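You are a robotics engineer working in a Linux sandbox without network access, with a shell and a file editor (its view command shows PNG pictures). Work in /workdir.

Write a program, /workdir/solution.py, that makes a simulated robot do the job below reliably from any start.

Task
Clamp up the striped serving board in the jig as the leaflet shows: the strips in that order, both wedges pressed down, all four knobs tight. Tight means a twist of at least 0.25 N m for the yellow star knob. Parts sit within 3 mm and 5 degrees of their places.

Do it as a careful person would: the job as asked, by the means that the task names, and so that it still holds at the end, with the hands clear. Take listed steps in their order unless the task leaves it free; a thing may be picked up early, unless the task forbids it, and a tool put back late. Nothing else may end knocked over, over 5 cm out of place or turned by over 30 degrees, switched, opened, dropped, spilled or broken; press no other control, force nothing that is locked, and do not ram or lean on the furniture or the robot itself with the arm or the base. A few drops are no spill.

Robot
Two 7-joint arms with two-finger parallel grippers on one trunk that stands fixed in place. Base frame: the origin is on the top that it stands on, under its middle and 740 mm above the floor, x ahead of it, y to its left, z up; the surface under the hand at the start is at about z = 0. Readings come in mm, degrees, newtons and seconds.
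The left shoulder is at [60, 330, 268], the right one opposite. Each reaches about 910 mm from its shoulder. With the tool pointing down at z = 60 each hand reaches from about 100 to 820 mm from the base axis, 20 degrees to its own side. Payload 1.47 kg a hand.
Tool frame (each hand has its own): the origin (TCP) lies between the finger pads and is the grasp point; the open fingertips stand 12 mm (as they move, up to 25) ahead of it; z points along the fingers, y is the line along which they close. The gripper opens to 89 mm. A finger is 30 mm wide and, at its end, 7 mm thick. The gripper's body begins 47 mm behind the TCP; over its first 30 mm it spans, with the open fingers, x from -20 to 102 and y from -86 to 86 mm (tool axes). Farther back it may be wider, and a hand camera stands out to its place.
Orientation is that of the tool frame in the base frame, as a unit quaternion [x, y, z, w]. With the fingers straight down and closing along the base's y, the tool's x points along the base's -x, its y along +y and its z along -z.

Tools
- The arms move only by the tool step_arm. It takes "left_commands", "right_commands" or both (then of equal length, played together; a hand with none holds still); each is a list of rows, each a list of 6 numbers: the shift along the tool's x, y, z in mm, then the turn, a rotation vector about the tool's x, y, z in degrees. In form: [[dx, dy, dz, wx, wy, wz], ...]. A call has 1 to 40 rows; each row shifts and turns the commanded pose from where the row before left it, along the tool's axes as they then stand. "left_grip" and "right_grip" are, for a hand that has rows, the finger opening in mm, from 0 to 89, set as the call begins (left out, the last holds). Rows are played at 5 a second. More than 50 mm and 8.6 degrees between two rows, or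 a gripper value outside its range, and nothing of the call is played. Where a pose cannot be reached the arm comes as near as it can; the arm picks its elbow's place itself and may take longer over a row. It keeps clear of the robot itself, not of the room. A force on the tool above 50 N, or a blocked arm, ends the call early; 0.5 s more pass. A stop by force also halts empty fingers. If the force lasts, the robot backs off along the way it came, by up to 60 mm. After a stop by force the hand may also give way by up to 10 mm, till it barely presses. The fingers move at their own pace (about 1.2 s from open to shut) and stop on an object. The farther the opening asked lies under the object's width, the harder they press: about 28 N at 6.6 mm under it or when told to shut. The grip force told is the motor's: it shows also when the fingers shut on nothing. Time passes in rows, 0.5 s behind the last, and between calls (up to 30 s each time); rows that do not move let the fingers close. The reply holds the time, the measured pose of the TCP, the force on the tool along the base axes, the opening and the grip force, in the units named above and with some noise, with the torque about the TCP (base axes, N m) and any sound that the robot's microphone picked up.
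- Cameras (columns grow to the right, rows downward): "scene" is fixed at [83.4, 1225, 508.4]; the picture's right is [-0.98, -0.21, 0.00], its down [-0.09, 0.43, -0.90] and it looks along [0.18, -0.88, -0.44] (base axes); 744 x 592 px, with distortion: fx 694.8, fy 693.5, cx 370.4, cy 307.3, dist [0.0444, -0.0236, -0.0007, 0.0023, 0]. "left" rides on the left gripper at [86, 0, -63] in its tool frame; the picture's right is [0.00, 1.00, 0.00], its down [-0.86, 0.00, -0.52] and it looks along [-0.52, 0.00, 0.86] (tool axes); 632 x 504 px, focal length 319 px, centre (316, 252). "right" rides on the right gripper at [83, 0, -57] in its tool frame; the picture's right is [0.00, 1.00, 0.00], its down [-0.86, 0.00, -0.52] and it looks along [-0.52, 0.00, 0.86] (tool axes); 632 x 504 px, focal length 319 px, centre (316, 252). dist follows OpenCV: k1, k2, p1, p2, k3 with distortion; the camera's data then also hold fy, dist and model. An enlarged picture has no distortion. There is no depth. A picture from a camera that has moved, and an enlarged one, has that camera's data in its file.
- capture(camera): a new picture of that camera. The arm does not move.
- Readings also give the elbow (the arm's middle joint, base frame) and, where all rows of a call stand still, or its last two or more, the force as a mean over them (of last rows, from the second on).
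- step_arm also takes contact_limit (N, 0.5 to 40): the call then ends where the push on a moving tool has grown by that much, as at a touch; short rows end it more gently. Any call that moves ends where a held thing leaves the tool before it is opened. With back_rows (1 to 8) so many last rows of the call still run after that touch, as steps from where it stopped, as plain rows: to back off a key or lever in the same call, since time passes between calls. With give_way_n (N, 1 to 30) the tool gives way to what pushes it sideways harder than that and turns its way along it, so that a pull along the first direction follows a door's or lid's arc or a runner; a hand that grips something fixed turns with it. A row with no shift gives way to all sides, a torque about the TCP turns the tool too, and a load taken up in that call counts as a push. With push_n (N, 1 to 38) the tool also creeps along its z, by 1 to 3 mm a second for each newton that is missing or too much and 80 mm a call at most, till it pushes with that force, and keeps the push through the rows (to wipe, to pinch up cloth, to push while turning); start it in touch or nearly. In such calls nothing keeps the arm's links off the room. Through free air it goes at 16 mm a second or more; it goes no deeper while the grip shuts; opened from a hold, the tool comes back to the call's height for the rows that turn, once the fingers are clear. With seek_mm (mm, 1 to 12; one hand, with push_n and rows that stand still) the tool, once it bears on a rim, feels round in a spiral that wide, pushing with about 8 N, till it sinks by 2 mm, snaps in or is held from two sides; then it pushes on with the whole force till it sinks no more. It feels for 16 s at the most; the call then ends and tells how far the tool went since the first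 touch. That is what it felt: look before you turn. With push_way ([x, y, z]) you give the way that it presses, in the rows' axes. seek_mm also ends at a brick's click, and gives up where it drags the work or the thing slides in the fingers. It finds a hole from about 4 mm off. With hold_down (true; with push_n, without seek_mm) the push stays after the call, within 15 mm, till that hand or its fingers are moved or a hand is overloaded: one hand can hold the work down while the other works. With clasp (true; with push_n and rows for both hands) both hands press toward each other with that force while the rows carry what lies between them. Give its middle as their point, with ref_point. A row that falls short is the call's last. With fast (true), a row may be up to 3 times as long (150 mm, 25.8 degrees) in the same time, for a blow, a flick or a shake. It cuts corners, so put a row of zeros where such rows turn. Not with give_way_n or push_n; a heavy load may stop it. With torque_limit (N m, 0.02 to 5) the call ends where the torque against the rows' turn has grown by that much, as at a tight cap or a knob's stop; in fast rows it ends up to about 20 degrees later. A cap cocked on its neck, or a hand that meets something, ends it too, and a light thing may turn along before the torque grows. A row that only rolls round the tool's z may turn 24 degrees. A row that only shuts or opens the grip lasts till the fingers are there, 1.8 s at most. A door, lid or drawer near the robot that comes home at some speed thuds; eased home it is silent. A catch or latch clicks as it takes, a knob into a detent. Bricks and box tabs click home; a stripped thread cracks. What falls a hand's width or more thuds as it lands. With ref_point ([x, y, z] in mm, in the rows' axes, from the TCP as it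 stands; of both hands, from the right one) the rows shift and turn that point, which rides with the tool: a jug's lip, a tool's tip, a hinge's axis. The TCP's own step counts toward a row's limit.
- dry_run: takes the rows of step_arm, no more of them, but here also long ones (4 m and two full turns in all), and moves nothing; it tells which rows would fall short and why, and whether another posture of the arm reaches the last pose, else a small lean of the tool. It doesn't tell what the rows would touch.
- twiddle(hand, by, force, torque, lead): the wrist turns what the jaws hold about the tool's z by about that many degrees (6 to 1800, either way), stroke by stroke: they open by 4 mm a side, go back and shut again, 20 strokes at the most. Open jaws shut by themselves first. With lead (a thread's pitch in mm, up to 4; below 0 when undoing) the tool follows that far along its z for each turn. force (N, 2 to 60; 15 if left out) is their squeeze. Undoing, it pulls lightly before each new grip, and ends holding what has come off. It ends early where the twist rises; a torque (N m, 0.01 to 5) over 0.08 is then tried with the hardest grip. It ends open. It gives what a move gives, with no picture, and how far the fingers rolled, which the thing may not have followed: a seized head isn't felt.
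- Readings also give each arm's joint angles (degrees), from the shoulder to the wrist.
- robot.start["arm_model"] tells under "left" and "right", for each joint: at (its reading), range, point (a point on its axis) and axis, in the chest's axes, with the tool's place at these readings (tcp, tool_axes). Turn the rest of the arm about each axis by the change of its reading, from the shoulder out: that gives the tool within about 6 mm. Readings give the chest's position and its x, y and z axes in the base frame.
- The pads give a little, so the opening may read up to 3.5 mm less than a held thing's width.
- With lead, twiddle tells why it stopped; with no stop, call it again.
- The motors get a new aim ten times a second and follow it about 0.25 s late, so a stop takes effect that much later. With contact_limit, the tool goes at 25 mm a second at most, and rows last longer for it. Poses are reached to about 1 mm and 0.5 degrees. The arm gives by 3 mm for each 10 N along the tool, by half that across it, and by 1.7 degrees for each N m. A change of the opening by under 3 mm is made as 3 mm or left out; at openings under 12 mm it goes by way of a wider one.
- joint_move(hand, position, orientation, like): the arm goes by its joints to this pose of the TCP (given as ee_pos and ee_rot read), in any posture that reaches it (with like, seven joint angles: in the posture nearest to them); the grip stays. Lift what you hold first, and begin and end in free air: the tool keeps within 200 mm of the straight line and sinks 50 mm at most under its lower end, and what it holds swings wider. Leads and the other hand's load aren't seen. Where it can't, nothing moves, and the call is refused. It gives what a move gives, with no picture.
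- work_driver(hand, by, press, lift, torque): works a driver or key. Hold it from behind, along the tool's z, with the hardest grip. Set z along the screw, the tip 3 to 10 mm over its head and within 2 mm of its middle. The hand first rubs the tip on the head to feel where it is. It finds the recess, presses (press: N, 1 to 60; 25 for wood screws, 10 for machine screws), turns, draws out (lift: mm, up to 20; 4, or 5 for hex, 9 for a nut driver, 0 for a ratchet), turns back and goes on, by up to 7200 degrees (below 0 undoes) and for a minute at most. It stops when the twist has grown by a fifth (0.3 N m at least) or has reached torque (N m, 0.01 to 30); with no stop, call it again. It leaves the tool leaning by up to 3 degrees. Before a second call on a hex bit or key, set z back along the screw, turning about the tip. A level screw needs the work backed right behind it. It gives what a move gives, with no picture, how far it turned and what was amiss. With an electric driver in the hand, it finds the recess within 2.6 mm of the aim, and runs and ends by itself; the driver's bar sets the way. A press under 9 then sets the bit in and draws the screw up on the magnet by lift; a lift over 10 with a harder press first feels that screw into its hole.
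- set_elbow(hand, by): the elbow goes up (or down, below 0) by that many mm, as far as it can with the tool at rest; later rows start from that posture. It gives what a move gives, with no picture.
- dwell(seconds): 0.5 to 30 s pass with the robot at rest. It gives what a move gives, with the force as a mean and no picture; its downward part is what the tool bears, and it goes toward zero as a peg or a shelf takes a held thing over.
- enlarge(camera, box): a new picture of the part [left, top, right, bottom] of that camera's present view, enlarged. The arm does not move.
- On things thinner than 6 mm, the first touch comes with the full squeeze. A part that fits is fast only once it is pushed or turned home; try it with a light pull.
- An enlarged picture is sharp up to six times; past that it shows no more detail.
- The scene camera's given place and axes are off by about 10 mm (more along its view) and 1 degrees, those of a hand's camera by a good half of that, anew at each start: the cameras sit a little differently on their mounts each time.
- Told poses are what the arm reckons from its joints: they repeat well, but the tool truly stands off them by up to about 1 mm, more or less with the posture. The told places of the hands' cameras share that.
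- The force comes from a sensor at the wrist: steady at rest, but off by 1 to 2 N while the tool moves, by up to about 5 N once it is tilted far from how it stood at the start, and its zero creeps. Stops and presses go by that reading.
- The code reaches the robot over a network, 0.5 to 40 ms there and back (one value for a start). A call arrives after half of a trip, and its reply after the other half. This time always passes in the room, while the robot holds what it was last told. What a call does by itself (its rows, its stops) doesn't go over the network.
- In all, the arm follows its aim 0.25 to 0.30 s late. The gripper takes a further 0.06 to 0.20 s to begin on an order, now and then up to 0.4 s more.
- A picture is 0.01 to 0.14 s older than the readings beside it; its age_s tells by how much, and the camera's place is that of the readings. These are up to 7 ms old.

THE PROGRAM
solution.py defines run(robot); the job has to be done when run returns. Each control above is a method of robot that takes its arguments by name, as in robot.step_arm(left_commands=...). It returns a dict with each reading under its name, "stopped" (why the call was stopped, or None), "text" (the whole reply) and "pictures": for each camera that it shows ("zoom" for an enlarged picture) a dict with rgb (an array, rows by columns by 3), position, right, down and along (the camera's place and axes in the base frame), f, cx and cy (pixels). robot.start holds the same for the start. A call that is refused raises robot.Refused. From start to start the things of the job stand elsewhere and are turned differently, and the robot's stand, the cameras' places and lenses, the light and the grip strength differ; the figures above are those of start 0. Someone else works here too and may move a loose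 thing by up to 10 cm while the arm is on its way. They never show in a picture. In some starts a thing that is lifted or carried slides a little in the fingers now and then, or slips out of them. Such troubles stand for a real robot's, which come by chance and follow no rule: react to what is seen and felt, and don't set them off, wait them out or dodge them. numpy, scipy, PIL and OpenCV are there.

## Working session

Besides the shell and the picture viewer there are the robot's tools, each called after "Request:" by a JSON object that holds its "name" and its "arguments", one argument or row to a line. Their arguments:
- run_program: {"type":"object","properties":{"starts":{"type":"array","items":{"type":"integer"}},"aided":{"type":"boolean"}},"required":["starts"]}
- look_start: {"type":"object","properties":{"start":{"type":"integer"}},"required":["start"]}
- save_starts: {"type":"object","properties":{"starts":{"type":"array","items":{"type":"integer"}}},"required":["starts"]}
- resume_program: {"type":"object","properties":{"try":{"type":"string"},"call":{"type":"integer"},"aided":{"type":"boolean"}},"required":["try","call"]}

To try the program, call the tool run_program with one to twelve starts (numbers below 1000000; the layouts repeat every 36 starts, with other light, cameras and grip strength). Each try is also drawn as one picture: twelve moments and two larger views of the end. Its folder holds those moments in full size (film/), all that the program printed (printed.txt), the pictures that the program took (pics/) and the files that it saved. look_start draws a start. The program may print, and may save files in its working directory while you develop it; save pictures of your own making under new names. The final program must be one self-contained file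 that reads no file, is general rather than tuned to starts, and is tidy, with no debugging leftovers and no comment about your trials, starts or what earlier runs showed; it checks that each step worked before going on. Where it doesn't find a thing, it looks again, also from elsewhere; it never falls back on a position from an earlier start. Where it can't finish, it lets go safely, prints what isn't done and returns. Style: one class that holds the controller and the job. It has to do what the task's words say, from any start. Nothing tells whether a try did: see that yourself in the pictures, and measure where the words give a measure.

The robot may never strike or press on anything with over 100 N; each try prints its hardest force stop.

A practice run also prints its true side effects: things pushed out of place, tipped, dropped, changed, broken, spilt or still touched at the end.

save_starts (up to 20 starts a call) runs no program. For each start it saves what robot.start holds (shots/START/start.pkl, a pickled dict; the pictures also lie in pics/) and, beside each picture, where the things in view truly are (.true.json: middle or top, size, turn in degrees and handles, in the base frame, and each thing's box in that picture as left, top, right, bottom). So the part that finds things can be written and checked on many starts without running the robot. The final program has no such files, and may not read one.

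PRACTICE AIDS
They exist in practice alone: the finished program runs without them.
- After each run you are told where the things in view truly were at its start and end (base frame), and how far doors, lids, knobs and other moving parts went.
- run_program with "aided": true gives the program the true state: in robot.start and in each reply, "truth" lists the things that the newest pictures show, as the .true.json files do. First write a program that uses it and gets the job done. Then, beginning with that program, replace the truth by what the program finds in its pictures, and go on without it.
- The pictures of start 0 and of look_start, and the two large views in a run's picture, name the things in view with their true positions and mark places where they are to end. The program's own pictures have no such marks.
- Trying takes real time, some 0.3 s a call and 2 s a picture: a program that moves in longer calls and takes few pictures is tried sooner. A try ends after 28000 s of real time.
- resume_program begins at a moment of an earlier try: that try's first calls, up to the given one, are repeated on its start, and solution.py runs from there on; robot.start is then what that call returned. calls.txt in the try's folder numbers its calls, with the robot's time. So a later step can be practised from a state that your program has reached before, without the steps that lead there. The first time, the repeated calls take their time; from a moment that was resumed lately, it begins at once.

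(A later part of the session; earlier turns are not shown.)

```bash
cd /workdir; cat src/a_geometry.py src/b_robot.py
```

```text
"""Clamp up a striped serving board in its jig with two arms and their hand cameras.

Lengths are in mm, angles in degrees; a pose is a 4 x 4 matrix.
"""
from itertools import product
from types import SimpleNamespace as Record

import cv2
import numpy as np
from scipy.optimize import least_squares
from scipy.spatial import ConvexHull
from scipy.spatial.transform import Rotation

HANDS = ("left", "right")
inv = np.linalg.inv
norm = np.linalg.norm


# ---------------------------------------------------------------- poses and boxes

def pose(rot, pos):
    rot = np.asarray(rot, float)
    out = np.zeros(rot.shape[:-2] + (4, 4))
    out[..., :3, :3], out[..., :3, 3], out[..., 3, 3] = rot, pos, 1
    return out


def shift(x=0.0, y=0.0, z=0.0):
    return pose(np.eye(3), (x, y, z))


def turn(x=0.0, y=0.0, z=0.0):
    return pose(Rotation.from_rotvec((x, y, z), degrees=True).as_matrix(), 0)


def twist(six):
    """The pose for a shift and a rotation vector."""
    return shift(*six[:3]) @ turn(*six[3:])


def untwist(frame):
    return np.r_[frame[:3, 3], Rotation.from_matrix(frame[:3, :3]).as_rotvec(degrees=True)]


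def moved(frame, points):
    return np.asarray(points, float) @ frame[:3, :3].T + frame[:3, 3]


def raised(frames, height):
    return shift(z=height) @ frames


def withdrawn(tools, distance):
    """Tool poses moved along their pads, as nearly upward as that can be."""
    across = tools[..., :3, 1]
    way = (0, 0, 1) - across * across[..., 2:]
    out = tools.copy()
    out[..., :3, 3] += distance * way / np.maximum(norm(way, axis=-1, keepdims=True), 1e-6)
    return out


def apart(frame, other):
    """The distance and the angle between two poses."""
    change = untwist(inv(frame) @ other)
    return norm(change[:3]), norm(change[3:])


def downward(yaw=0.0, tilt=0.0):
    """Fingers down, the camera's side toward yaw; a tilt swings the fingers to that side."""
    return turn(z=yaw) @ turn(x=180) @ turn(y=tilt)


def block(x, y, z):
    """A box from its three ranges: the pose of its middle and its half sizes."""
    ranges = np.array([x, y, z], float)
    return shift(*ranges.mean(1)), np.ptp(ranges, axis=1) / 2


def post(x, y, radius, z):
    """An upright cylinder as four boxes that make an octagon."""
    middle, half = block((-radius, radius), (-0.42 * radius, 0.42 * radius), z)
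    return [(shift(x, y) @ turn(z=a) @ middle, half) for a in (0, 45, 90, 135)]


def carried(frame, boxes):
    return [(frame @ middle, half) for middle, half in boxes]


def grown(boxes, margin):
    return [(middle, half + margin) for middle, half in boxes]


def cube(half):
    return block(*[(-half, half)] * 3)


def corners(box):
    return moved(box[0], np.array(list(product((-1, 1), repeat=3))) * box[1])


def clearance(frames, body, obstacles):
    """For each frame, how far the body's boxes stay from the obstacles (separating axes)."""
    frames = np.reshape(frames, (-1, 4, 4))
    least = np.full(len(frames), 60.0)
    if not (body and obstacles):
        return least
    here, a = frames[:, None] @ np.array([b[0] for b in body]), np.array([b[1] for b in body])
    there, b = inv(np.array([o[0] for o in obstacles])), np.array([o[1] for o in obstacles])
    offset = np.einsum("oij,nbj->nboi", there[:, :3], here[..., 3])
    near = norm(np.maximum(abs(offset) - b, 0), axis=-1) - norm(a, axis=1)[:, None] < 60
    n, i, k = np.nonzero(near)
    rot, offset = there[k, :3, :3] @ here[n, i, :3, :3], offset[n, i, k]
    own, other = rot.transpose(0, 2, 1), np.broadcast_to(np.eye(3), rot.shape)
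    crossed = np.cross(own[:, :, None], other[:, None]).reshape(-1, 9, 3)
    axes = np.concatenate([own, other, crossed], 1)
    gap = (abs(axes @ offset[..., None]) - abs(axes @ rot) @ a[i, :, None]
           - abs(axes) @ b[k, :, None])[..., 0]
    length = norm(axes, axis=2)
    gap = np.where(length > 0.05, gap / np.maximum(length, 0.05), -np.inf)
    np.minimum.at(least, n, gap.max(1, initial=-np.inf))
    return least


# ---------------------------------------------------------------- the robot

SELF_MARGIN = 20  # the room that the robot keeps between a hand and its other parts


def other_hand(hand):
    return HANDS[hand == HANDS[0]]


def fingertip(opening):
    """How far the fingertips stand ahead of the TCP; the fingers swing on 55 mm links."""
    return np.sqrt(55 ** 2 - (opening / 2 - 9) ** 2) - 30


def hand_boxes(opening):
    """Finger plates, their ribs and hinges, then knuckles, body, camera and wrist."""
    tip, pad, knuckle = fingertip(opening), opening / 2, 54 + 0.36 * opening
    fingers = [block((-wide, wide), (side * pad, side * (pad + thick)), (tip - far, tip - near))
               for wide, thick, near, far in ((15, 7.2, 0, 40), (10, 13.3, 8, 40), (15, 22, 40, 60))
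               for side in (-1, 1)]
    return fingers + [block((-15, 15), (-knuckle, knuckle), (-72, -35)),
                      block((-35, 35), (-53, 53), (-150, -47)),
                      block((-60, 75), (-20, 20), (-135, -80)),
                      block((66, 108), (-20, 20), (-95, -50)),
                      block((-42, 42), (-42, 42), (-290, -150))]


def stand_boxes(shoulders, margin):
    """The mast between the arms, and their columns with a margin."""
    boxes = post(0, 0, 47, (0, 50)) + [block((-120, 50), (-26, 26), (50, 118))]
    boxes += carried(shift(z=100) @ turn(y=-18), [block((-22, 22), (-22, 22), (0, 900))])
    for x, y, z in shoulders:
        boxes += post(x, y, 64, (0, 12)) + post(x, y, 48 + margin, (12, z + 50))
    return boxes


def forward(arm, joints):
    """Tool poses, joint points and joint axes for many postures."""
    angles = np.radians(np.atleast_2d(joints) - arm.at)
    rot, pos = np.tile(np.eye(3), (len(angles), 1, 1)), np.zeros((len(angles), 3))
    points, axes = [], []
    for point, axis, angle in zip(arm.point, arm.axis, angles.T[:, :, None, None]):
        points.append(rot @ point + pos)
        axes.append(rot @ axis)
        skew = np.cross(np.eye(3), axis)
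        rot = rot @ (np.eye(3) + np.sin(angle) * skew + (1 - np.cos(angle)) * skew @ skew)
        pos = points[-1] - rot @ point
    return pose(rot, pos) @ arm.tool, np.stack(points, 1), np.stack(axes, 1)


def link_spots(arm, joints):
    """Poses along the upper arm, the forearm and the wrist, for many postures."""
    points = forward(arm, joints)[1]
    spots = [points[:, a] + share * (points[:, b] - points[:, a])
             for a, b, shares in ((1, 2, (0.35, 0.7, 1)), (3, 4, (0, 0.25, 0.5, 0.75, 1)),
                                  (5, 6, (1,))) for share in shares]
    return pose(np.tile(np.eye(3), (len(points), len(spots), 1, 1)), np.stack(spots, 1))


def arm_boxes(arm, joints, margin):
    """An arm's links and its shoulder, which bulges to one side, with a margin."""
    x, y, z = arm.point[0]
    bulge = -65 * np.sign(y) * forward(arm, joints)[2][0, 1]
    return ([(spot, cube(48 + margin)[1]) for spot in link_spots(arm, joints)[0]]
            + [box for dx, dy, _ in (0 * bulge, bulge)
               for box in post(x + dx, y + dy, 55 + margin, (z - 60 - margin, z + 160))])


def natural_posture(arm, goals):
    """A first guess with the elbow up, the arm facing the wrist and the hand turned as asked."""
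    wrist = goals[:, :3, 3] - 247 * goals[:, :3, 2] - arm.point[0]
    joints = np.tile([0.0, -10, 0, 120, 0, 60, 0], (len(goals), 1))
    joints[:, 0] = np.degrees(np.arctan2(wrist[:, 1], wrist[:, 0])) * arm.axis[0, 2]
    tool, _, axes = forward(arm, joints)
    rest = tool[:, :3, :3].transpose(0, 2, 1) @ goals[:, :3, :3]
    roll = np.arctan2(rest[:, 1, 0] - rest[:, 0, 1], rest[:, 0, 0] + rest[:, 1, 1])
    joints[:, 6] = np.degrees(roll) * np.sign((axes[:, 6] * tool[:, :3, 2]).sum(1))
    return joints


def inverse(arm, goals, seeds=None):
    """Postures for many tool poses, and what each costs (infinite if out of reach)."""
    goals = np.reshape(goals, (-1, 4, 4))
    joints = natural_posture(arm, goals) if seeds is None else np.zeros((len(goals), 7)) + seeds
    low, high = arm.range[:, 0] + 4, arm.range[:, 1] - 4
    for step in range(45):
        joints = np.clip(joints, low, high)
        tool, points, axes = forward(arm, joints)
        swing = Rotation.from_matrix(goals[:, :3, :3] @ tool[:, :3, :3].transpose(0, 2, 1))
        miss = np.c_[goals[:, :3, 3] - tool[:, :3, 3], 200 * swing.as_rotvec()]
        jac = np.concatenate([np.cross(axes, tool[:, None, :3, 3] - points), 200 * axes], 2)
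        cramped = np.maximum(joints - high + 25, 0) + np.minimum(joints - low - 25, 0)
        wish = -np.radians(0.4 * cramped + joints * [0, 0, 0.25, 0, 0.05, 0, 0]) * (step < 36)
        rest = miss - np.einsum("njk,nj->nk", jac, wish)
        pull = np.linalg.solve(jac.transpose(0, 2, 1) @ jac + 40 * np.eye(6), rest[..., None])
        change = np.degrees(wish + (jac @ pull)[..., 0])
        joints = joints + change / np.maximum(abs(change).max(1, keepdims=True) / 20, 1)
    stretch = norm(points[:, 4] - points[:, 0], axis=1)
    cost = (((cramped / 25) ** 2).sum(1) + (joints[:, 2] / 90) ** 2 + (joints[:, 4] / 150) ** 2
            + np.maximum(1 - abs(joints[:, 5]) / 20, 0) + np.maximum(stretch - 600, 0) / 30)
    good = (norm(miss, axis=1) < 1) & (stretch < 642) & (points[:, 3, 2] > 200)
    return np.clip(joints, low, high), np.where(good, cost, np.inf)
```

```bash
cd /workdir; cat src/c_things.py src/d_views.py
```

```text
# ---------------------------------------------------------------- the jig and the parts

# The jig's frame lies on the table under its middle, with y toward the fixed fence.
FLOOR, FENCE, BOARD, STUD_TOP, PITCH = 28.0, 93.0, 53.0, 79.0, 1.25
SCREWS = np.array([(x, y, 50.5) for x in (-135, 0, 135) for y in (-108, 108)])
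STUDS = [(x, y) for x in (-96, 96) for y in (-108, 108)]
GUIDES = (-50, 50)
JIG = ([block((-150, 150), (-123, 123), (0, FLOOR))]
       + [block((-150, 150), (s * FENCE, s * 123), (FLOOR, 50.5)) for s in (-1, 1)]
       + [block((s * 128, s * 140), (-FENCE, FENCE), (FLOOR, 38)) for s in (-1, 1)]
       + [block((x - 18, x + 18), (-FENCE, -79), (FLOOR, 58)) for x in GUIDES]
       + [block((x - 4, x + 4), (y - 4, y + 4), (50, STUD_TOP)) for x, y in STUDS])
# The hands keep off what lies past the table's ends, as seen from the jig, and past its far edge.
BEYOND = ([block((150, 1200), (s * 720, s * 1200), (0, 320)) for s in (-1, 1)]
          + [block((820, 1200), (-1200, 1200), (0, 900))])


def ring(radii, angles, z):
    angles = np.radians(angles)
    return np.c_[radii * np.cos(angles), radii * np.sin(angles), np.full(len(angles), z)]


def knob_solids():
    """The hub and five lobes, one of them along y."""
    spread = np.arange(-36, 37, 12)
    radii = 18.2 + 1.6 * np.cos(np.radians(5 * spread))
    solids = [np.vstack([ring(10.5, np.arange(0, 360, 30), z) for z in (-11, -3)])]
    for lobe in range(90, 450, 72):
        levels = [ring(radii * share, lobe + spread, z)
                  for share, z in ((1, -3), (1, 9), (0.9, 11))]
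        solids.append(np.vstack(levels + [(0, 0, -3), (0, 0, 11)]))
    return solids


def stack_planes(solids):
    """The planes of several convex solids, repeated to one length."""
    longest = max(map(len, solids))
    return np.array([np.resize(planes, (longest, 4)) for planes in solids])


def edge_samples(solids):
    """Points along the solids' edges with the edge's way and the normals of its two faces."""
    hulls, rows = [ConvexHull(solid) for solid in solids], []
    for hull in hulls:
        for face, (corner, neighbours) in enumerate(zip(hull.simplices, hull.neighbors)):
            for k, other in enumerate(neighbours):
                first, second = hull.equations[[face, other], :3]
                if other < face or first @ second > 0.999:
                    continue
                start, end = hull.points[np.delete(corner, k)]
                length = norm(end - start)
                count = max(1, round(length / (6 if length > 100 else 3)))
                rows += [(start + (end - start) * (i + 0.5) / count, (end - start) / length,
                          first, second) for i in range(count)]
    planes = stack_planes([np.unique(hull.equations.round(4), axis=0) for hull in hulls])
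    rows = np.array(rows)
    outside = rows[:, 0] + 0.3 * (rows[:, 2] + rows[:, 3])
    buried = (np.einsum("skj,nj->nsk", planes[..., :3], outside) + planes[..., 3] < 0).all(2).any(1)
    return rows[~buried], planes


def grasps(sections, boxes):
    """Tool poses round each section (its frame closes along y), with widths and costs."""
    rows = []
    for section, width, cost in sections:
        ways = list(product(range(0, 360, 15), (6, 2, -2, -6), (0, 180)))
        frames = np.array([section @ turn(y=angle) @ downward(camera)
                           @ shift(z=depth - fingertip(width)) for angle, depth, camera in ways])
        free = clearance(frames, hand_boxes(width + 8), boxes) > 1
        rows += [(frame, width, cost + (6 - way[1]) / 8)
                 for frame, way, good in zip(frames, ways, free) if good]
    return Record(**{name: np.array([row[k] for row in rows])
                     for k, name in enumerate(("frame", "width", "cost"))})


def part_kind(name, colour, count, boxes, rests, twins, sections, solids=None):
    """Rests are the ways it can lie, the usual one first; twins the turns that leave it the same."""
    solids = solids or [corners(box) for box in boxes]
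    points = np.vstack(solids)
    edges, planes = edge_samples(solids)
    return Record(name=name, colour=colour, count=count, boxes=boxes, points=points, edges=edges,
                  planes=planes, twins=twins, grasps=grasps(sections, boxes),
                  size=np.ptp(points, axis=0), long=np.ptp(points[:, 0]) > 200,
                  rests=[shift(z=-moved(rest, points)[:, 2].min()) @ rest for rest in rests])


def bar_kind(name, colour, count, length, width, height):
    box = shift(), np.array([length, width, height]) / 2
    sections = [(shift(x) @ turn(x=roll), across, abs(x) / 90)
                for x in (0, -45, 45, -80, 80) for roll, across in ((0, width), (90, height))]
    return part_kind(name, colour, count, [box], [shift(), turn(x=90)],
                     [shift(), turn(z=180), turn(x=180), turn(y=180)], sections)


CHERRY = bar_kind("cherry strip", "cherry", 2, 250, 24, 25)
NARROW = bar_kind("narrow maple strip", "maple", 2, 250, 14, 25)
WALNUT = bar_kind("walnut strip", "walnut", 2, 250, 18, 25)
WIDE = bar_kind("wide maple strip", "maple", 1, 250, 28, 25)
OAK = bar_kind("oak bar", "oak", 2, 248, 28, 18)
PRESSURE_BAR = part_kind(
    "pressure bar", "green", 1,
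    [block((-125, 125), (-10, 10), (-12, 12)), block((-22.5, 22.5), (-7, 7), (12, 32))],
    [shift(), turn(x=90)], [shift(), turn(z=180)],
    [(shift(z=23), 14, 0)] + [(shift(x) @ turn(x=roll), across, 1) for x in (-60, 60)
                              for roll, across in ((0, 20), (90, 24))])
WEDGE = part_kind(
    "wedge", "red", 2,
    [block((-12, 12), (-11.5, 11.5), (0, 30)), block((-12, 12), (-7.3, 11.5), (-30, 0))],
    [turn(x=82), turn(x=-90), turn(x=180), turn(y=90), turn(y=-90), shift()], [shift()],
    [(shift(0, 3, z) @ turn(z=90), 24, cost) for z, cost in ((14, 0), (20, 0.3), (0, 0.3))]
    + [(shift(0, 3, 0) @ turn(x=90), 60, 1)],
    [np.array([(x, y, z) for x in (-12, 12)
               for y, z in ((11.5, 30), (11.5, -30), (-3.1, -30), (-11.5, 30))])])
KNOB = part_kind(
    "knob", "yellow", 4, post(0, 0, 18, (-3, 11)) + post(0, 0, 10.5, (-11, -3)),
    [shift(), turn(x=90), turn(x=180)], [turn(z=a) for a in range(0, 360, 72)],
    [(turn(z=a), 35.5, 0) for a in range(0, 360, 72)], knob_solids())
STAND = part_kind("wedge stand", "oak", 1, [block((-50, 50), (-22, 22), (-15, 15))],
                  [shift()], [shift(), turn(z=180)], [])
PARTS = (CHERRY, NARROW, WALNUT, WIDE, OAK, PRESSURE_BAR, WEDGE, KNOB)
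KINDS = PARTS + (STAND,)
STRIPS = (CHERRY, NARROW, WALNUT, WIDE, WALNUT, NARROW, CHERRY)


def lies_as(kind, frame, rest):
    """Whether a part lies on the table in this rest."""
    return any((abs((frame @ twin - rest)[2]) < (0.1, 0.1, 0.1, 4)).all() for twin in kind.twins)


# ---------------------------------------------------------------- pictures

# Shades of each material: log red/green, log blue/green and log brightness, against the table's.
PALETTE = {
    "cherry": [(0.45, -0.34, 0.5), (0.46, -0.37, -0.3), (0.30, -0.14, 0.7)],
    "walnut": [(0.35, -0.19, 0.0), (0.34, -0.20, -0.7), (0.24, -0.09, 0.2)],
    "maple": [(0.02, -0.13, 1.05), (0.06, -0.16, 0.5), (0.07, -0.18, 0.0), (-0.07, -0.08, 1.15)],
    "oak": [(0.16, -0.27, 0.8), (0.19, -0.34, -0.1), (0.11, -0.14, 0.9)],
    "green": [(-0.31, -0.27, 0.6), (-0.27, -0.31, -0.2), (-0.24, -0.12, 0.7)],
    "red": [(0.76, -0.14, 0.1), (0.79, -0.17, -0.7), (0.58, -0.07, 0.3)],
    "yellow": [(0.18, -0.90, 0.7), (0.2, -0.85, 0.0), (0.08, -0.58, 0.9)],
    "ground": [(0, 0, -0.8), (0, 0, -0.2), (0, 0, 0.3), (-0.05, 0.01, 0.8), (-0.06, 0.05, 1.2),
               (0.04, -0.06, -0.2), (-0.23, 0.24, 0.4), (-0.2, 0.22, -0.4)]}
FAMILIES = (("cherry", "walnut"), ("maple", "oak"), ("green",), ("red",), ("yellow",))


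def make_view(picture, tool, mount, opening):
    """A hand camera's picture with its place, and how like each material its pixels look."""
    rgb = np.asarray(picture["rgb"], np.uint8)
    logs = np.log(cv2.GaussianBlur(rgb.astype(np.float32), (0, 0), 0.8) + 8)
    shade = np.dstack([logs[..., ::2] - logs[..., 1:2], logs[..., 1]])
    upper = shade[:2 * len(shade) // 3:4, ::4].reshape(-1, 3)
    grey = upper[(abs(upper - (0.06, -0.08, 4.35)) < (0.2, 0.2, 0.9)).all(1)]
    if len(grey):
        grey = grey[grey[:, 2] <= np.percentile(grey[:, 2], 70)]
    shade -= np.median(grey, axis=0) if len(grey) else np.float32((0.06, -0.08, 4.35))
    red, blue, level = (np.ascontiguousarray(plane) for plane in shade.transpose(2, 0, 1))
    squares = {colour: np.min([(red - r) ** 2 + (blue - b) ** 2 + ((level - l) / 7) ** 2
                             for r, b, l in shades], 0) for colour, shades in PALETTE.items()}
    odds = {colour: 1 / (square + 0.002) ** 3 for colour, square in squares.items()}
    odds["maple"] += odds["ground"] * 9 * (logs[..., 1] > np.log(250))
    total = sum(odds.values()) / 255
    like = {family: sum(odds[colour] for colour in family) for family in FAMILIES}
    like = {key: (value / total).astype(np.uint8) for key, value in {**like, **odds}.items()}
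    return Record(rgb=rgb, like=like, blue=blue - red, tool=tool, opening=opening,
                  camera=tool @ mount, focal=picture["f"],
                  centre=np.array([picture["cx"], picture["cy"]]) - 0.5)


def project(view, points):
    local = moved(inv(view.camera), points)
    return local[..., :2] / np.maximum(local[..., 2:], 1) * view.focal + view.centre


def onto(view, pixels, z):
    """Where the pixels' rays meet the level z."""
    flat = (np.asarray(pixels, float) - view.centre) / view.focal
    rays = flat @ view.camera[:3, :2].T + view.camera[:3, 2]
    eye = view.camera[:3, 3]
    return eye + rays * (z - eye[2]) / np.minimum(rays[..., 2:], -0.01)


def sample(image, pixels):
    """The image at a table of pixel positions."""
    return cv2.remap(image, np.float32(pixels), None, cv2.INTER_LINEAR).astype(np.float32)


def within(view, pixels, margin=2):
    return ((pixels > margin) & (pixels < np.array(view.blue.shape[::-1]) - 1 - margin)).all(-1)


def grid(xs, ys, z):
    return np.stack(np.broadcast_arrays(xs[None, :], ys[:, None], z), -1)


def box_planes(boxes):
    normals = np.array([np.vstack([frame[:3, :3].T, -frame[:3, :3].T]) for frame, _ in boxes])
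    middles = np.array([frame[:3, 3] for frame, _ in boxes])
    halves = np.array([np.tile(half, 2) for _, half in boxes])
    return np.dstack([normals, -np.einsum("bkj,bj->bk", normals, middles) - halves])


def hidden(eye, points, planes):
    """Which points have one of the convex solids between them and the eye."""
    start = planes[..., :3] @ eye + planes[..., 3]
    end = np.einsum("skj,nj->nsk", planes[..., :3], points) + planes[..., 3]
    share = start / np.where(abs(start - end) < 1e-9, 1e-9, start - end)
    enter = np.where(end < start, share, 0).max(2)
    leave = np.where(end >= start, share, 1).min(2)
    return (np.maximum(enter, 0) < np.minimum(leave, 1)).any(1)


def own_hand(view):
    """The fingers and knuckles, a little enlarged, that stand in a hand camera's view."""
    return grown(carried(view.tool, hand_boxes(view.opening)[:7]), 2)


def paint_over(image, view, boxes, value):
    """Fills the image with a value wherever the view shows one of the boxes."""
    for box in grown(boxes, 2):
        if (moved(inv(view.camera), corners(box))[:, 2] > 10).all():
            cv2.fillConvexPoly(image, cv2.convexHull(np.int32(project(view, corners(box)).round())),
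                               value)


def best_match(chart, xs, ys, reach, shape):
    """How well and where a shape best matches a chart; it gives its inside and its surround."""
    cell = xs[1] - xs[0]
    steps = np.arange(-reach, reach + 1, cell)
    matches = []
    for yaw in np.arange(0, 180, 100 * cell / reach):
        x, y, _ = abs(moved(turn(z=-yaw), grid(steps, steps, 0.0))).transpose(2, 0, 1)
        inside, surround = shape(x, y)
        weights = np.float32(inside / inside.sum() - surround / surround.sum())
        _, score, _, (column, row) = cv2.minMaxLoc(cv2.matchTemplate(chart, weights, cv2.TM_CCORR))
        matches.append((score, shift(xs[column] + reach, ys[row] + reach) @ turn(z=yaw)))
    return max(matches, key=lambda match: match[0])


# ---------------------------------------------------------------- seeing the jig

def outline_jig(views, middle, reach, cell):
    """The jig's frame, to about a cell, from where its blue fences and rails lie."""
    def fences(x, y):
        inside = (x < 150) & (y < 123) & ((y > FENCE) | (x > 127) & (x < 140))
        return inside, ~inside

    xs, ys = (np.arange(m - r, m + r, cell) for m, r in zip(middle, reach))
    votes = seen = 0
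    for view in views:
        pixels = project(view, grid(xs, ys, 46.0))
        votes = votes + sample(np.float32(view.blue > 0.3), pixels)
        seen = seen + within(view, pixels)
    score, frame = best_match(np.float32(votes / np.maximum(seen, 1)), xs, ys, 200, fences)
    return frame if score > 0.35 else None


def guides_side(views, jig):
    """Positive if the wedge guides show on the side where the frame has them."""
    spots = np.array([[(x + dx, side * -y, 56) for x in GUIDES for dx in (-15.5, 15.5)
                       for y in (82, 85, 88)] for side in (1, -1)])
    blue = sum(sample(np.clip(view.blue, 0, 0.4), project(view, moved(jig, spots)))
               for view in views)
    return blue[0].mean() - blue[1].mean()


def find_screws(view, jig, slack, covers=()):
    """The numbers and pixels of those of the fences' screw heads that the view shows."""
    steps = np.arange(-slack - 9, slack + 9.1, 0.5)
    radius = norm(grid(steps, steps, 0.0), axis=2)
    core = radius[2 * slack:-2 * slack, 2 * slack:-2 * slack]
    head = (core > 4).astype(np.float32)
    planes = box_planes(own_hand(view) + list(covers))
    numbers, pixels = [], []
    for number, screw in enumerate(SCREWS):
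        rim = moved(jig, screw + ring(7.0, np.arange(0, 360, 60), 0.5))
        if (not within(view, project(view, rim)).all()
                or hidden(view.camera[:3, 3], rim, planes).any()):
            continue
        patch = sample(view.blue, project(view, moved(jig, screw + grid(steps, steps, 0.0))))
        match = cv2.matchTemplate(patch, head, cv2.TM_CCOEFF_NORMED)
        _, score, _, (column, row) = cv2.minMaxLoc(match)
        if score > 0.6 and 0 < min(column, row) and max(column, row) < len(match) - 1:
            offsets = grid(steps[18:-18], steps[18:-18], 0.0)
            near = norm(offsets - offsets[row, column], axis=2) < 3
            offset = np.average(offsets[near], 0, np.maximum(match[near] - 0.8 * score, 0))
            numbers.append(number)
            pixels.append(project(view, moved(jig, screw + offset)))
    return numbers, np.reshape(pixels, (-1, 2))


def fit_screws(views, jig, mount, slack, covers=()):
    """The jig's frame, the camera's mount (if one is given) and how many screws agree."""
    found = [find_screws(view, jig, slack, covers) for view in views]

    def misses(change):
        frame = jig @ shift(*change[:2]) @ turn(z=change[2])
        out = []
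        for view, (numbers, pixels) in zip(views, found):
            if mount is not None:
                view.camera = view.tool @ mount @ twist(change[3:])
            out.append((project(view, moved(frame, SCREWS[numbers])) - pixels).ravel())
        return np.concatenate(out + [change / (30, 30, 10, 20, 20, 20, 2, 2, 2)])

    change = least_squares(misses, np.zeros(9), loss="soft_l1", f_scale=0.4).x
    change = least_squares(misses, change, loss="cauchy", f_scale=0.6).x
    agreed = (norm(misses(change)[:-9].reshape(-1, 2), axis=1) < 1.5).sum()
    return (jig @ shift(*change[:2]) @ turn(z=change[2]),
            None if mount is None else mount @ twist(change[3:]), agreed)


def find_leaflet(view, jig):
    """The bright leaflet behind the jig as a box that leans back from its foot."""
    xs = np.arange(140, 330, 3.0) + jig[0, 3]
    pixels = project(view, grid(xs, np.arange(-100, 101, 10.0) + jig[1, 3], 0.0))
    shown = within(view, pixels)
    brightness = np.ma.median(np.ma.array(sample(view.rgb, pixels).min(2), mask=~shown), axis=0)
    bright = (brightness > 0.8 * brightness.max()).filled(True)
    foot = shift(xs[bright.argmax()] - 6, jig[1, 3]) @ turn(y=24)
    return carried(foot, [block((0, 200), (-232, 232), (0, 305))])
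```

```bash
cd /workdir; cat src/e_parts.py src/f_plans.py
```

```text
# ---------------------------------------------------------------- seeing the parts

# How far a part may be off its guessed pose: shifts and turns in the base's axes.
LYING, ASLANT = (15, 15, 0.3, 0.2, 0.2, 10), (15, 15, 14, 8, 8, 10)


def family(kind):
    return next(group for group in FAMILIES if kind.colour in group)


def silhouette(kind, frame, view, planes):
    """The outline's points that the view shows, their outward normals, and their share of all."""
    eye = moved(inv(frame), view.camera[:3, 3])
    points, way, first, second = kind.edges.transpose(1, 0, 2)
    sight = eye - points
    rim = (first * sight).sum(1) * (second * sight).sum(1) < 0
    points, normals = points[rim], np.cross(way[rim], sight[rim])
    normals *= np.sign((normals * (first + second)[rim]).sum(1))[:, None]
    normals /= norm(normals, axis=1)[:, None] + 1e-9
    if len(kind.planes) > 1:
        beside = points + 0.5 * normals
        outer = ~hidden(eye, 2 * beside - eye, kind.planes)
        points, normals = points[outer], normals[outer]
    points, normals = moved(frame, points), normals @ frame[:3, :3].T
    shown = within(view, project(view, points), 5)
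    sight = view.camera[:3, 3] - points
    beside = points + normals + 2 * sight / norm(sight, axis=1)[:, None]
    shown[shown] = ~hidden(view.camera[:3, 3], beside[shown], planes)
    return points[shown], normals[shown], shown.mean()


def find_edges(kind, view, points, normals, reach):
    """For each outline point: how far out the picture has the edge, how clear, and mm a pixel."""
    pixel = moved(inv(view.camera), points)[:, 2:] / view.focal
    steps = np.linspace(-1, 1, 33)
    offsets = steps * np.maximum(reach, 3 * pixel)
    stride = np.maximum(pixel, reach / 16)

    def profile(image, strides):
        along = (offsets + strides * stride)[..., None] * normals[:, None]
        return sample(image, project(view, points[:, None] + along))

    like = view.like[family(kind)]
    drop = (np.maximum(profile(like, -1), profile(like, -2.5))
            - np.minimum(profile(like, 2.5), profile(like, 4))) / 255
    inner, outer = profile(view.rgb, -0.7), profile(view.rgb, 0.7)
    change = norm(inner - outer, axis=2) / ((inner + outer).mean(2) + 120)
    strength = np.clip(drop, 0.02, 0.6) * change * np.exp(-steps ** 2 / 2)
    best = strength.argmax(1)
    weight = np.maximum(strength - 0.7 * strength.max(1, keepdims=True), 0) + 1e-12
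    weight *= abs(np.arange(len(steps)) - best[:, None]) <= 4
    clear = np.clip(4 * drop[np.arange(len(best)), best] - 0.4, 0, 1)
    return np.average(offsets, 1, weight), clear, pixel[:, 0]


def fit_part(kind, frame, views, covers, reach, play=LYING):
    """Draws a part's outline onto the edges in the views; play is how far it may be off.

    Its score is high if edges pin it down every way, its agreement if none speak against it.
    """
    planes = [box_planes(own_hand(view) + covers) for view in views]
    total, stiffness, glare = np.zeros(6), 1 / np.array(play, float) ** 2, 0.3
    for span in [s for s in (14, 9, 6, 4, 2.5) if s <= reach] + [1.5, 1.5]:
        rows = []
        for view, screen in zip(views, planes):
            points, normals, _ = silhouette(kind, frame, view, screen)
            if len(points) > 3:
                lever = np.radians(np.cross(points - frame[:3, 3], normals))
                rows.append((np.c_[normals, lever], *find_edges(kind, view, points, normals, span)))
        if not rows:
            return Record(kind=kind, frame=frame, score=0.0, agreement=0.0)
        slopes, offset, clear, pixel = (np.concatenate(column) for column in zip(*rows))
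        left = offset - glare * pixel
        for width in (1, 0.4, 0.2):
            weight = clear / (1 + (left / np.maximum(width * span, 0.7 * pixel)) ** 2) / pixel ** 2
            step = np.linalg.solve(slopes.T * weight @ slopes + np.diag(stiffness),
                                   slopes.T * weight @ (offset - glare * pixel) - stiffness * total)
            glare = np.clip(np.median((offset - slopes @ step) / pixel), -0.3, 0.9)
            left = offset - glare * pixel - slopes @ step
        total += step
        frame = pose((turn(*step[3:]) @ frame)[:3, :3], frame[:3, 3] + step[:3])
    agree = clear * np.exp(-(left / (pixel + 0.25)) ** 2 / 2)
    flat = slopes[:, :2]
    shown, agreed = flat.T @ flat + np.eye(2), flat.T * agree @ flat
    score, agreement = (np.sqrt(abs(np.linalg.eigvals(inv(shown) @ found)).min() * agree.mean())
                        for found in (agreed, agreed + np.eye(2)))
    return Record(kind=kind, frame=frame, score=score, agreement=agreement)


def face_pixels(kind, frame, view, covers):
    """Pixels a little inside a part's outline."""
    points, normals, _ = silhouette(kind, frame, view, box_planes(own_hand(view) + covers))
    return project(view, points - 5 * normals)


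def resemblance(kind, frame, views, covers):
    """How well a part's inside matches its kind, 0 to 1: its shade, and holes in oak bars only."""
    shades, holes = [], []
    for view in views:
        pixels = face_pixels(kind, frame, view, covers)[None]
        if pixels.size:
            shades.append(sample(view.like[kind.colour], pixels).mean() / 255)
        if kind in (OAK, WIDE) and abs(frame[2, 2]) > 0.8:
            top = np.sign(frame[2, 2]) * kind.size[2] / 2
            for end in (-1, 1):
                spots = moved(frame, [(end * x, 0, top) for x in (108, 96, 119)])
                pixels = project(view, spots)
                if within(view, pixels).all() and not hidden(
                        view.camera[:3, 3], spots, box_planes(own_hand(view) + covers)).any():
                    hole, *wood = sample(view.rgb, pixels[None])[0].mean(1)
                    holes.append((hole < 0.75 * min(wood)) == (kind is OAK))
    return float(np.mean(holes or shades or [0]))


def blobs(view, group, covers):
    """Outlines of the patches of a colour family that no cover accounts for."""
    mask = np.uint8(view.like[group] > 127)
    paint_over(mask, view, covers, 0)
    mask = cv2.morphologyEx(mask, cv2.MORPH_OPEN, np.ones((5, 5), np.uint8))
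    return [line[:, 0] for line in cv2.findContours(mask, cv2.RETR_EXTERNAL, cv2.CHAIN_APPROX_NONE)[0]]


def distinct(kind, frames):
    kept = []
    for frame in frames:
        if all(abs(frame - other @ twin).max() > 0.1 for other in kept for twin in kind.twins):
            kept.append(frame)
    return kept


def guesses(kind, view, outline):
    """Frames in which a part of this kind, lying on the table, could make the outline."""
    frames = []
    for rest in kind.rests:
        size = np.ptp(moved(rest, kind.points), axis=0)
        middle, sides, yaw = cv2.minAreaRect(np.float32(onto(view, outline, size[2] / 2)[:, :2]))
        if not 0.55 * size[:2].max() < max(sides) < 2.3 * size[:2].max() or min(sides) < 8:
            continue
        for quarter in range(4):
            spare = (np.roll(sides, quarter) - size[:2]) / 2
            turned = shift(*middle) @ turn(z=yaw + 90 * quarter)
            if not kind.long:
                frames.append(turned @ rest)
            elif (sides[0] > sides[1]) == (quarter % 2 == 0):
                ways = [(-s, s) if abs(s) > limit else (0,) for s, limit in zip(spare, (10, 14))]
                frames += [turned @ shift(x, y) @ rest for x, y in product(*ways)]
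    return distinct(kind, frames)


def heap_guesses(kind, view, spot, reach, covers):
    """Frames near a spot, the likeliest first, for a part that may lie aslant or on other things."""
    like = view.like[family(kind)].copy()
    paint_over(like, view, covers, 100)
    found = []
    for rest, level in product(kind.rests, (0, 25, 52)):
        length, width, height = np.ptp(moved(rest, kind.points), axis=0) / 2
        width = min(width, 14) if kind.long else width
        span = int(np.hypot(length, width)) + 20

        def footprint(x, y):
            beyond = np.maximum(x - length, y - width)
            return beyond < 0, (beyond > 5) & (beyond < 17)

        xs, ys = (np.arange(m - reach - span, m + reach + span, 3.0) for m in spot[:2])
        chart = sample(like, project(view, grid(xs, ys, level + height))) / 255
        score, frame = best_match(chart, xs, ys, span, footprint)
        turns = (product((0, 180), (0, -10, 10) if level else (0,)) if kind.long
                 else product(range(0, 360, 45), (0,)))
        found += [(score, raised(frame, level) @ turn(z=yaw) @ turn(y=pitch) @ rest)
                  for yaw, pitch in turns if score > 0.4]
    return distinct(kind, [frame for _, frame in sorted(found, key=lambda pair: -pair[0])])


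def best_fit(choices, views, covers, play=LYING):
    """The best of several (kind, frame) guesses after fitting; usual rests are a little favoured."""
    fits = [fit_part(kind, frame, views, covers, 14, play) for kind, frame in choices]
    for fit in fits:
        fit.rank = fit.score
        if fit.score > 0.3:
            fit.rank += (0.25 * resemblance(fit.kind, fit.frame, views, covers)
                         + 0.1 * lies_as(fit.kind, fit.frame, fit.kind.rests[0]))
    return max(fits, key=lambda fit: fit.rank, default=Record(score=0.0))


# ---------------------------------------------------------------- choosing poses and ways

STILL = [0.0] * 6


def rows_along(frames, step, angle):
    """Rows for step_arm that lead straight from each frame to the next."""
    rows = []
    for start, end in zip(frames, frames[1:]):
        change = untwist(inv(start) @ end)
        count = int(max(norm(change[:3]) / step, norm(change[3:]) / angle)) + 1
        share = change / count
        rows += [np.r_[share[:3] @ turn(*share[3:] * k)[:3, :3], share[3:]].tolist()
                 for k in range(count)]
    return rows


def reach_costs(arm, tools, obstacles):
    """What each tool pose costs the arm, with its forearm clear of the obstacles."""
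    joints, costs = inverse(arm, tools)
    good = np.isfinite(costs)
    if good.any():
        spots = link_spots(arm, joints[good])[:, 4:]
        room = clearance(spots, [cube(42)], obstacles).reshape(len(spots), -1).min(1)
        costs[good] += np.where(room > 0, np.maximum(1 - room / 30, 0), np.inf)
    return costs


def grasp_costs(arm, kind, frame, obstacles, costs, spare):
    """Adds to the costs of a kind's grasps those of coming down to it, or leaving it, at frame."""
    tools = frame @ kind.grasps.frame
    tilt = np.degrees(np.arccos(np.clip(-tools[:, 2, 2], -1, 1)))
    costs = np.where(tilt < 56, costs + (tilt / 35) ** 2, np.inf)
    for width in np.unique(kind.grasps.width):
        some = np.flatnonzero(np.isfinite(costs) & (kind.grasps.width == width))
        shut = clearance(tools[some], hand_boxes(width), obstacles)
        low, near, high = (clearance(withdrawn(tools[some], height), hand_boxes(width + spare),
                                     obstacles) for height in (0, 8, 55))
        free = (np.minimum(shut, low) > 1.5) & (high > 4)
        costs[some] += np.where(free, np.maximum(1 - near / 10, 0), np.inf)
    for height in (0, 70):
        some = np.flatnonzero(np.isfinite(costs))
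        if len(some):
            costs[some] += reach_costs(arm, withdrawn(tools[some], height), obstacles) / 2
    return costs


def sweep(first, last):
    """The postures on the joints' straight way, a few degrees apart."""
    return np.linspace(first, last, int(abs(last - first).max() / 3) + 2)


def lifts(arm, frame, joints, body, obstacles):
    """The poses straight above a frame that the hand gets to freely, with their postures."""
    heights = np.arange(0, max(440 - frame[2, 3], 1), 15)
    frames = np.array([raised(frame, height) for height in heights])
    postures, costs = inverse(arm, frames, joints)
    postures[0], costs[0] = joints, 0
    room = clearance(frames, body, obstacles)
    free = np.logical_and.accumulate((room > min(room[0] - 1, 2)) & np.isfinite(costs))
    steps = {k for k in (0, 2, 4, 7, 11, 16, 22, free.sum() - 1) if k < free.sum()}
    return [Record(frame=frames[k], joints=postures[k], height=heights[k], room=room[k])
            for k in sorted(steps)]


def outlooks(mount, middle, distances):
    """Tool poses whose camera has this point a little above its picture's centre, with costs."""
    frames, costs = [], []
    for yaw, tilt, (rank, distance) in product(range(0, 360, 30), (20, 5, 35, 50, -10),
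                                               enumerate(distances)):
        frame = downward(yaw, tilt)
        frame[:3, 3] = middle - moved(frame @ mount, (0, -0.12 * distance, distance))
        frames.append(frame)
        costs.append(abs(tilt - 20) / 25 + rank)
    return np.array(frames), np.array(costs)
```

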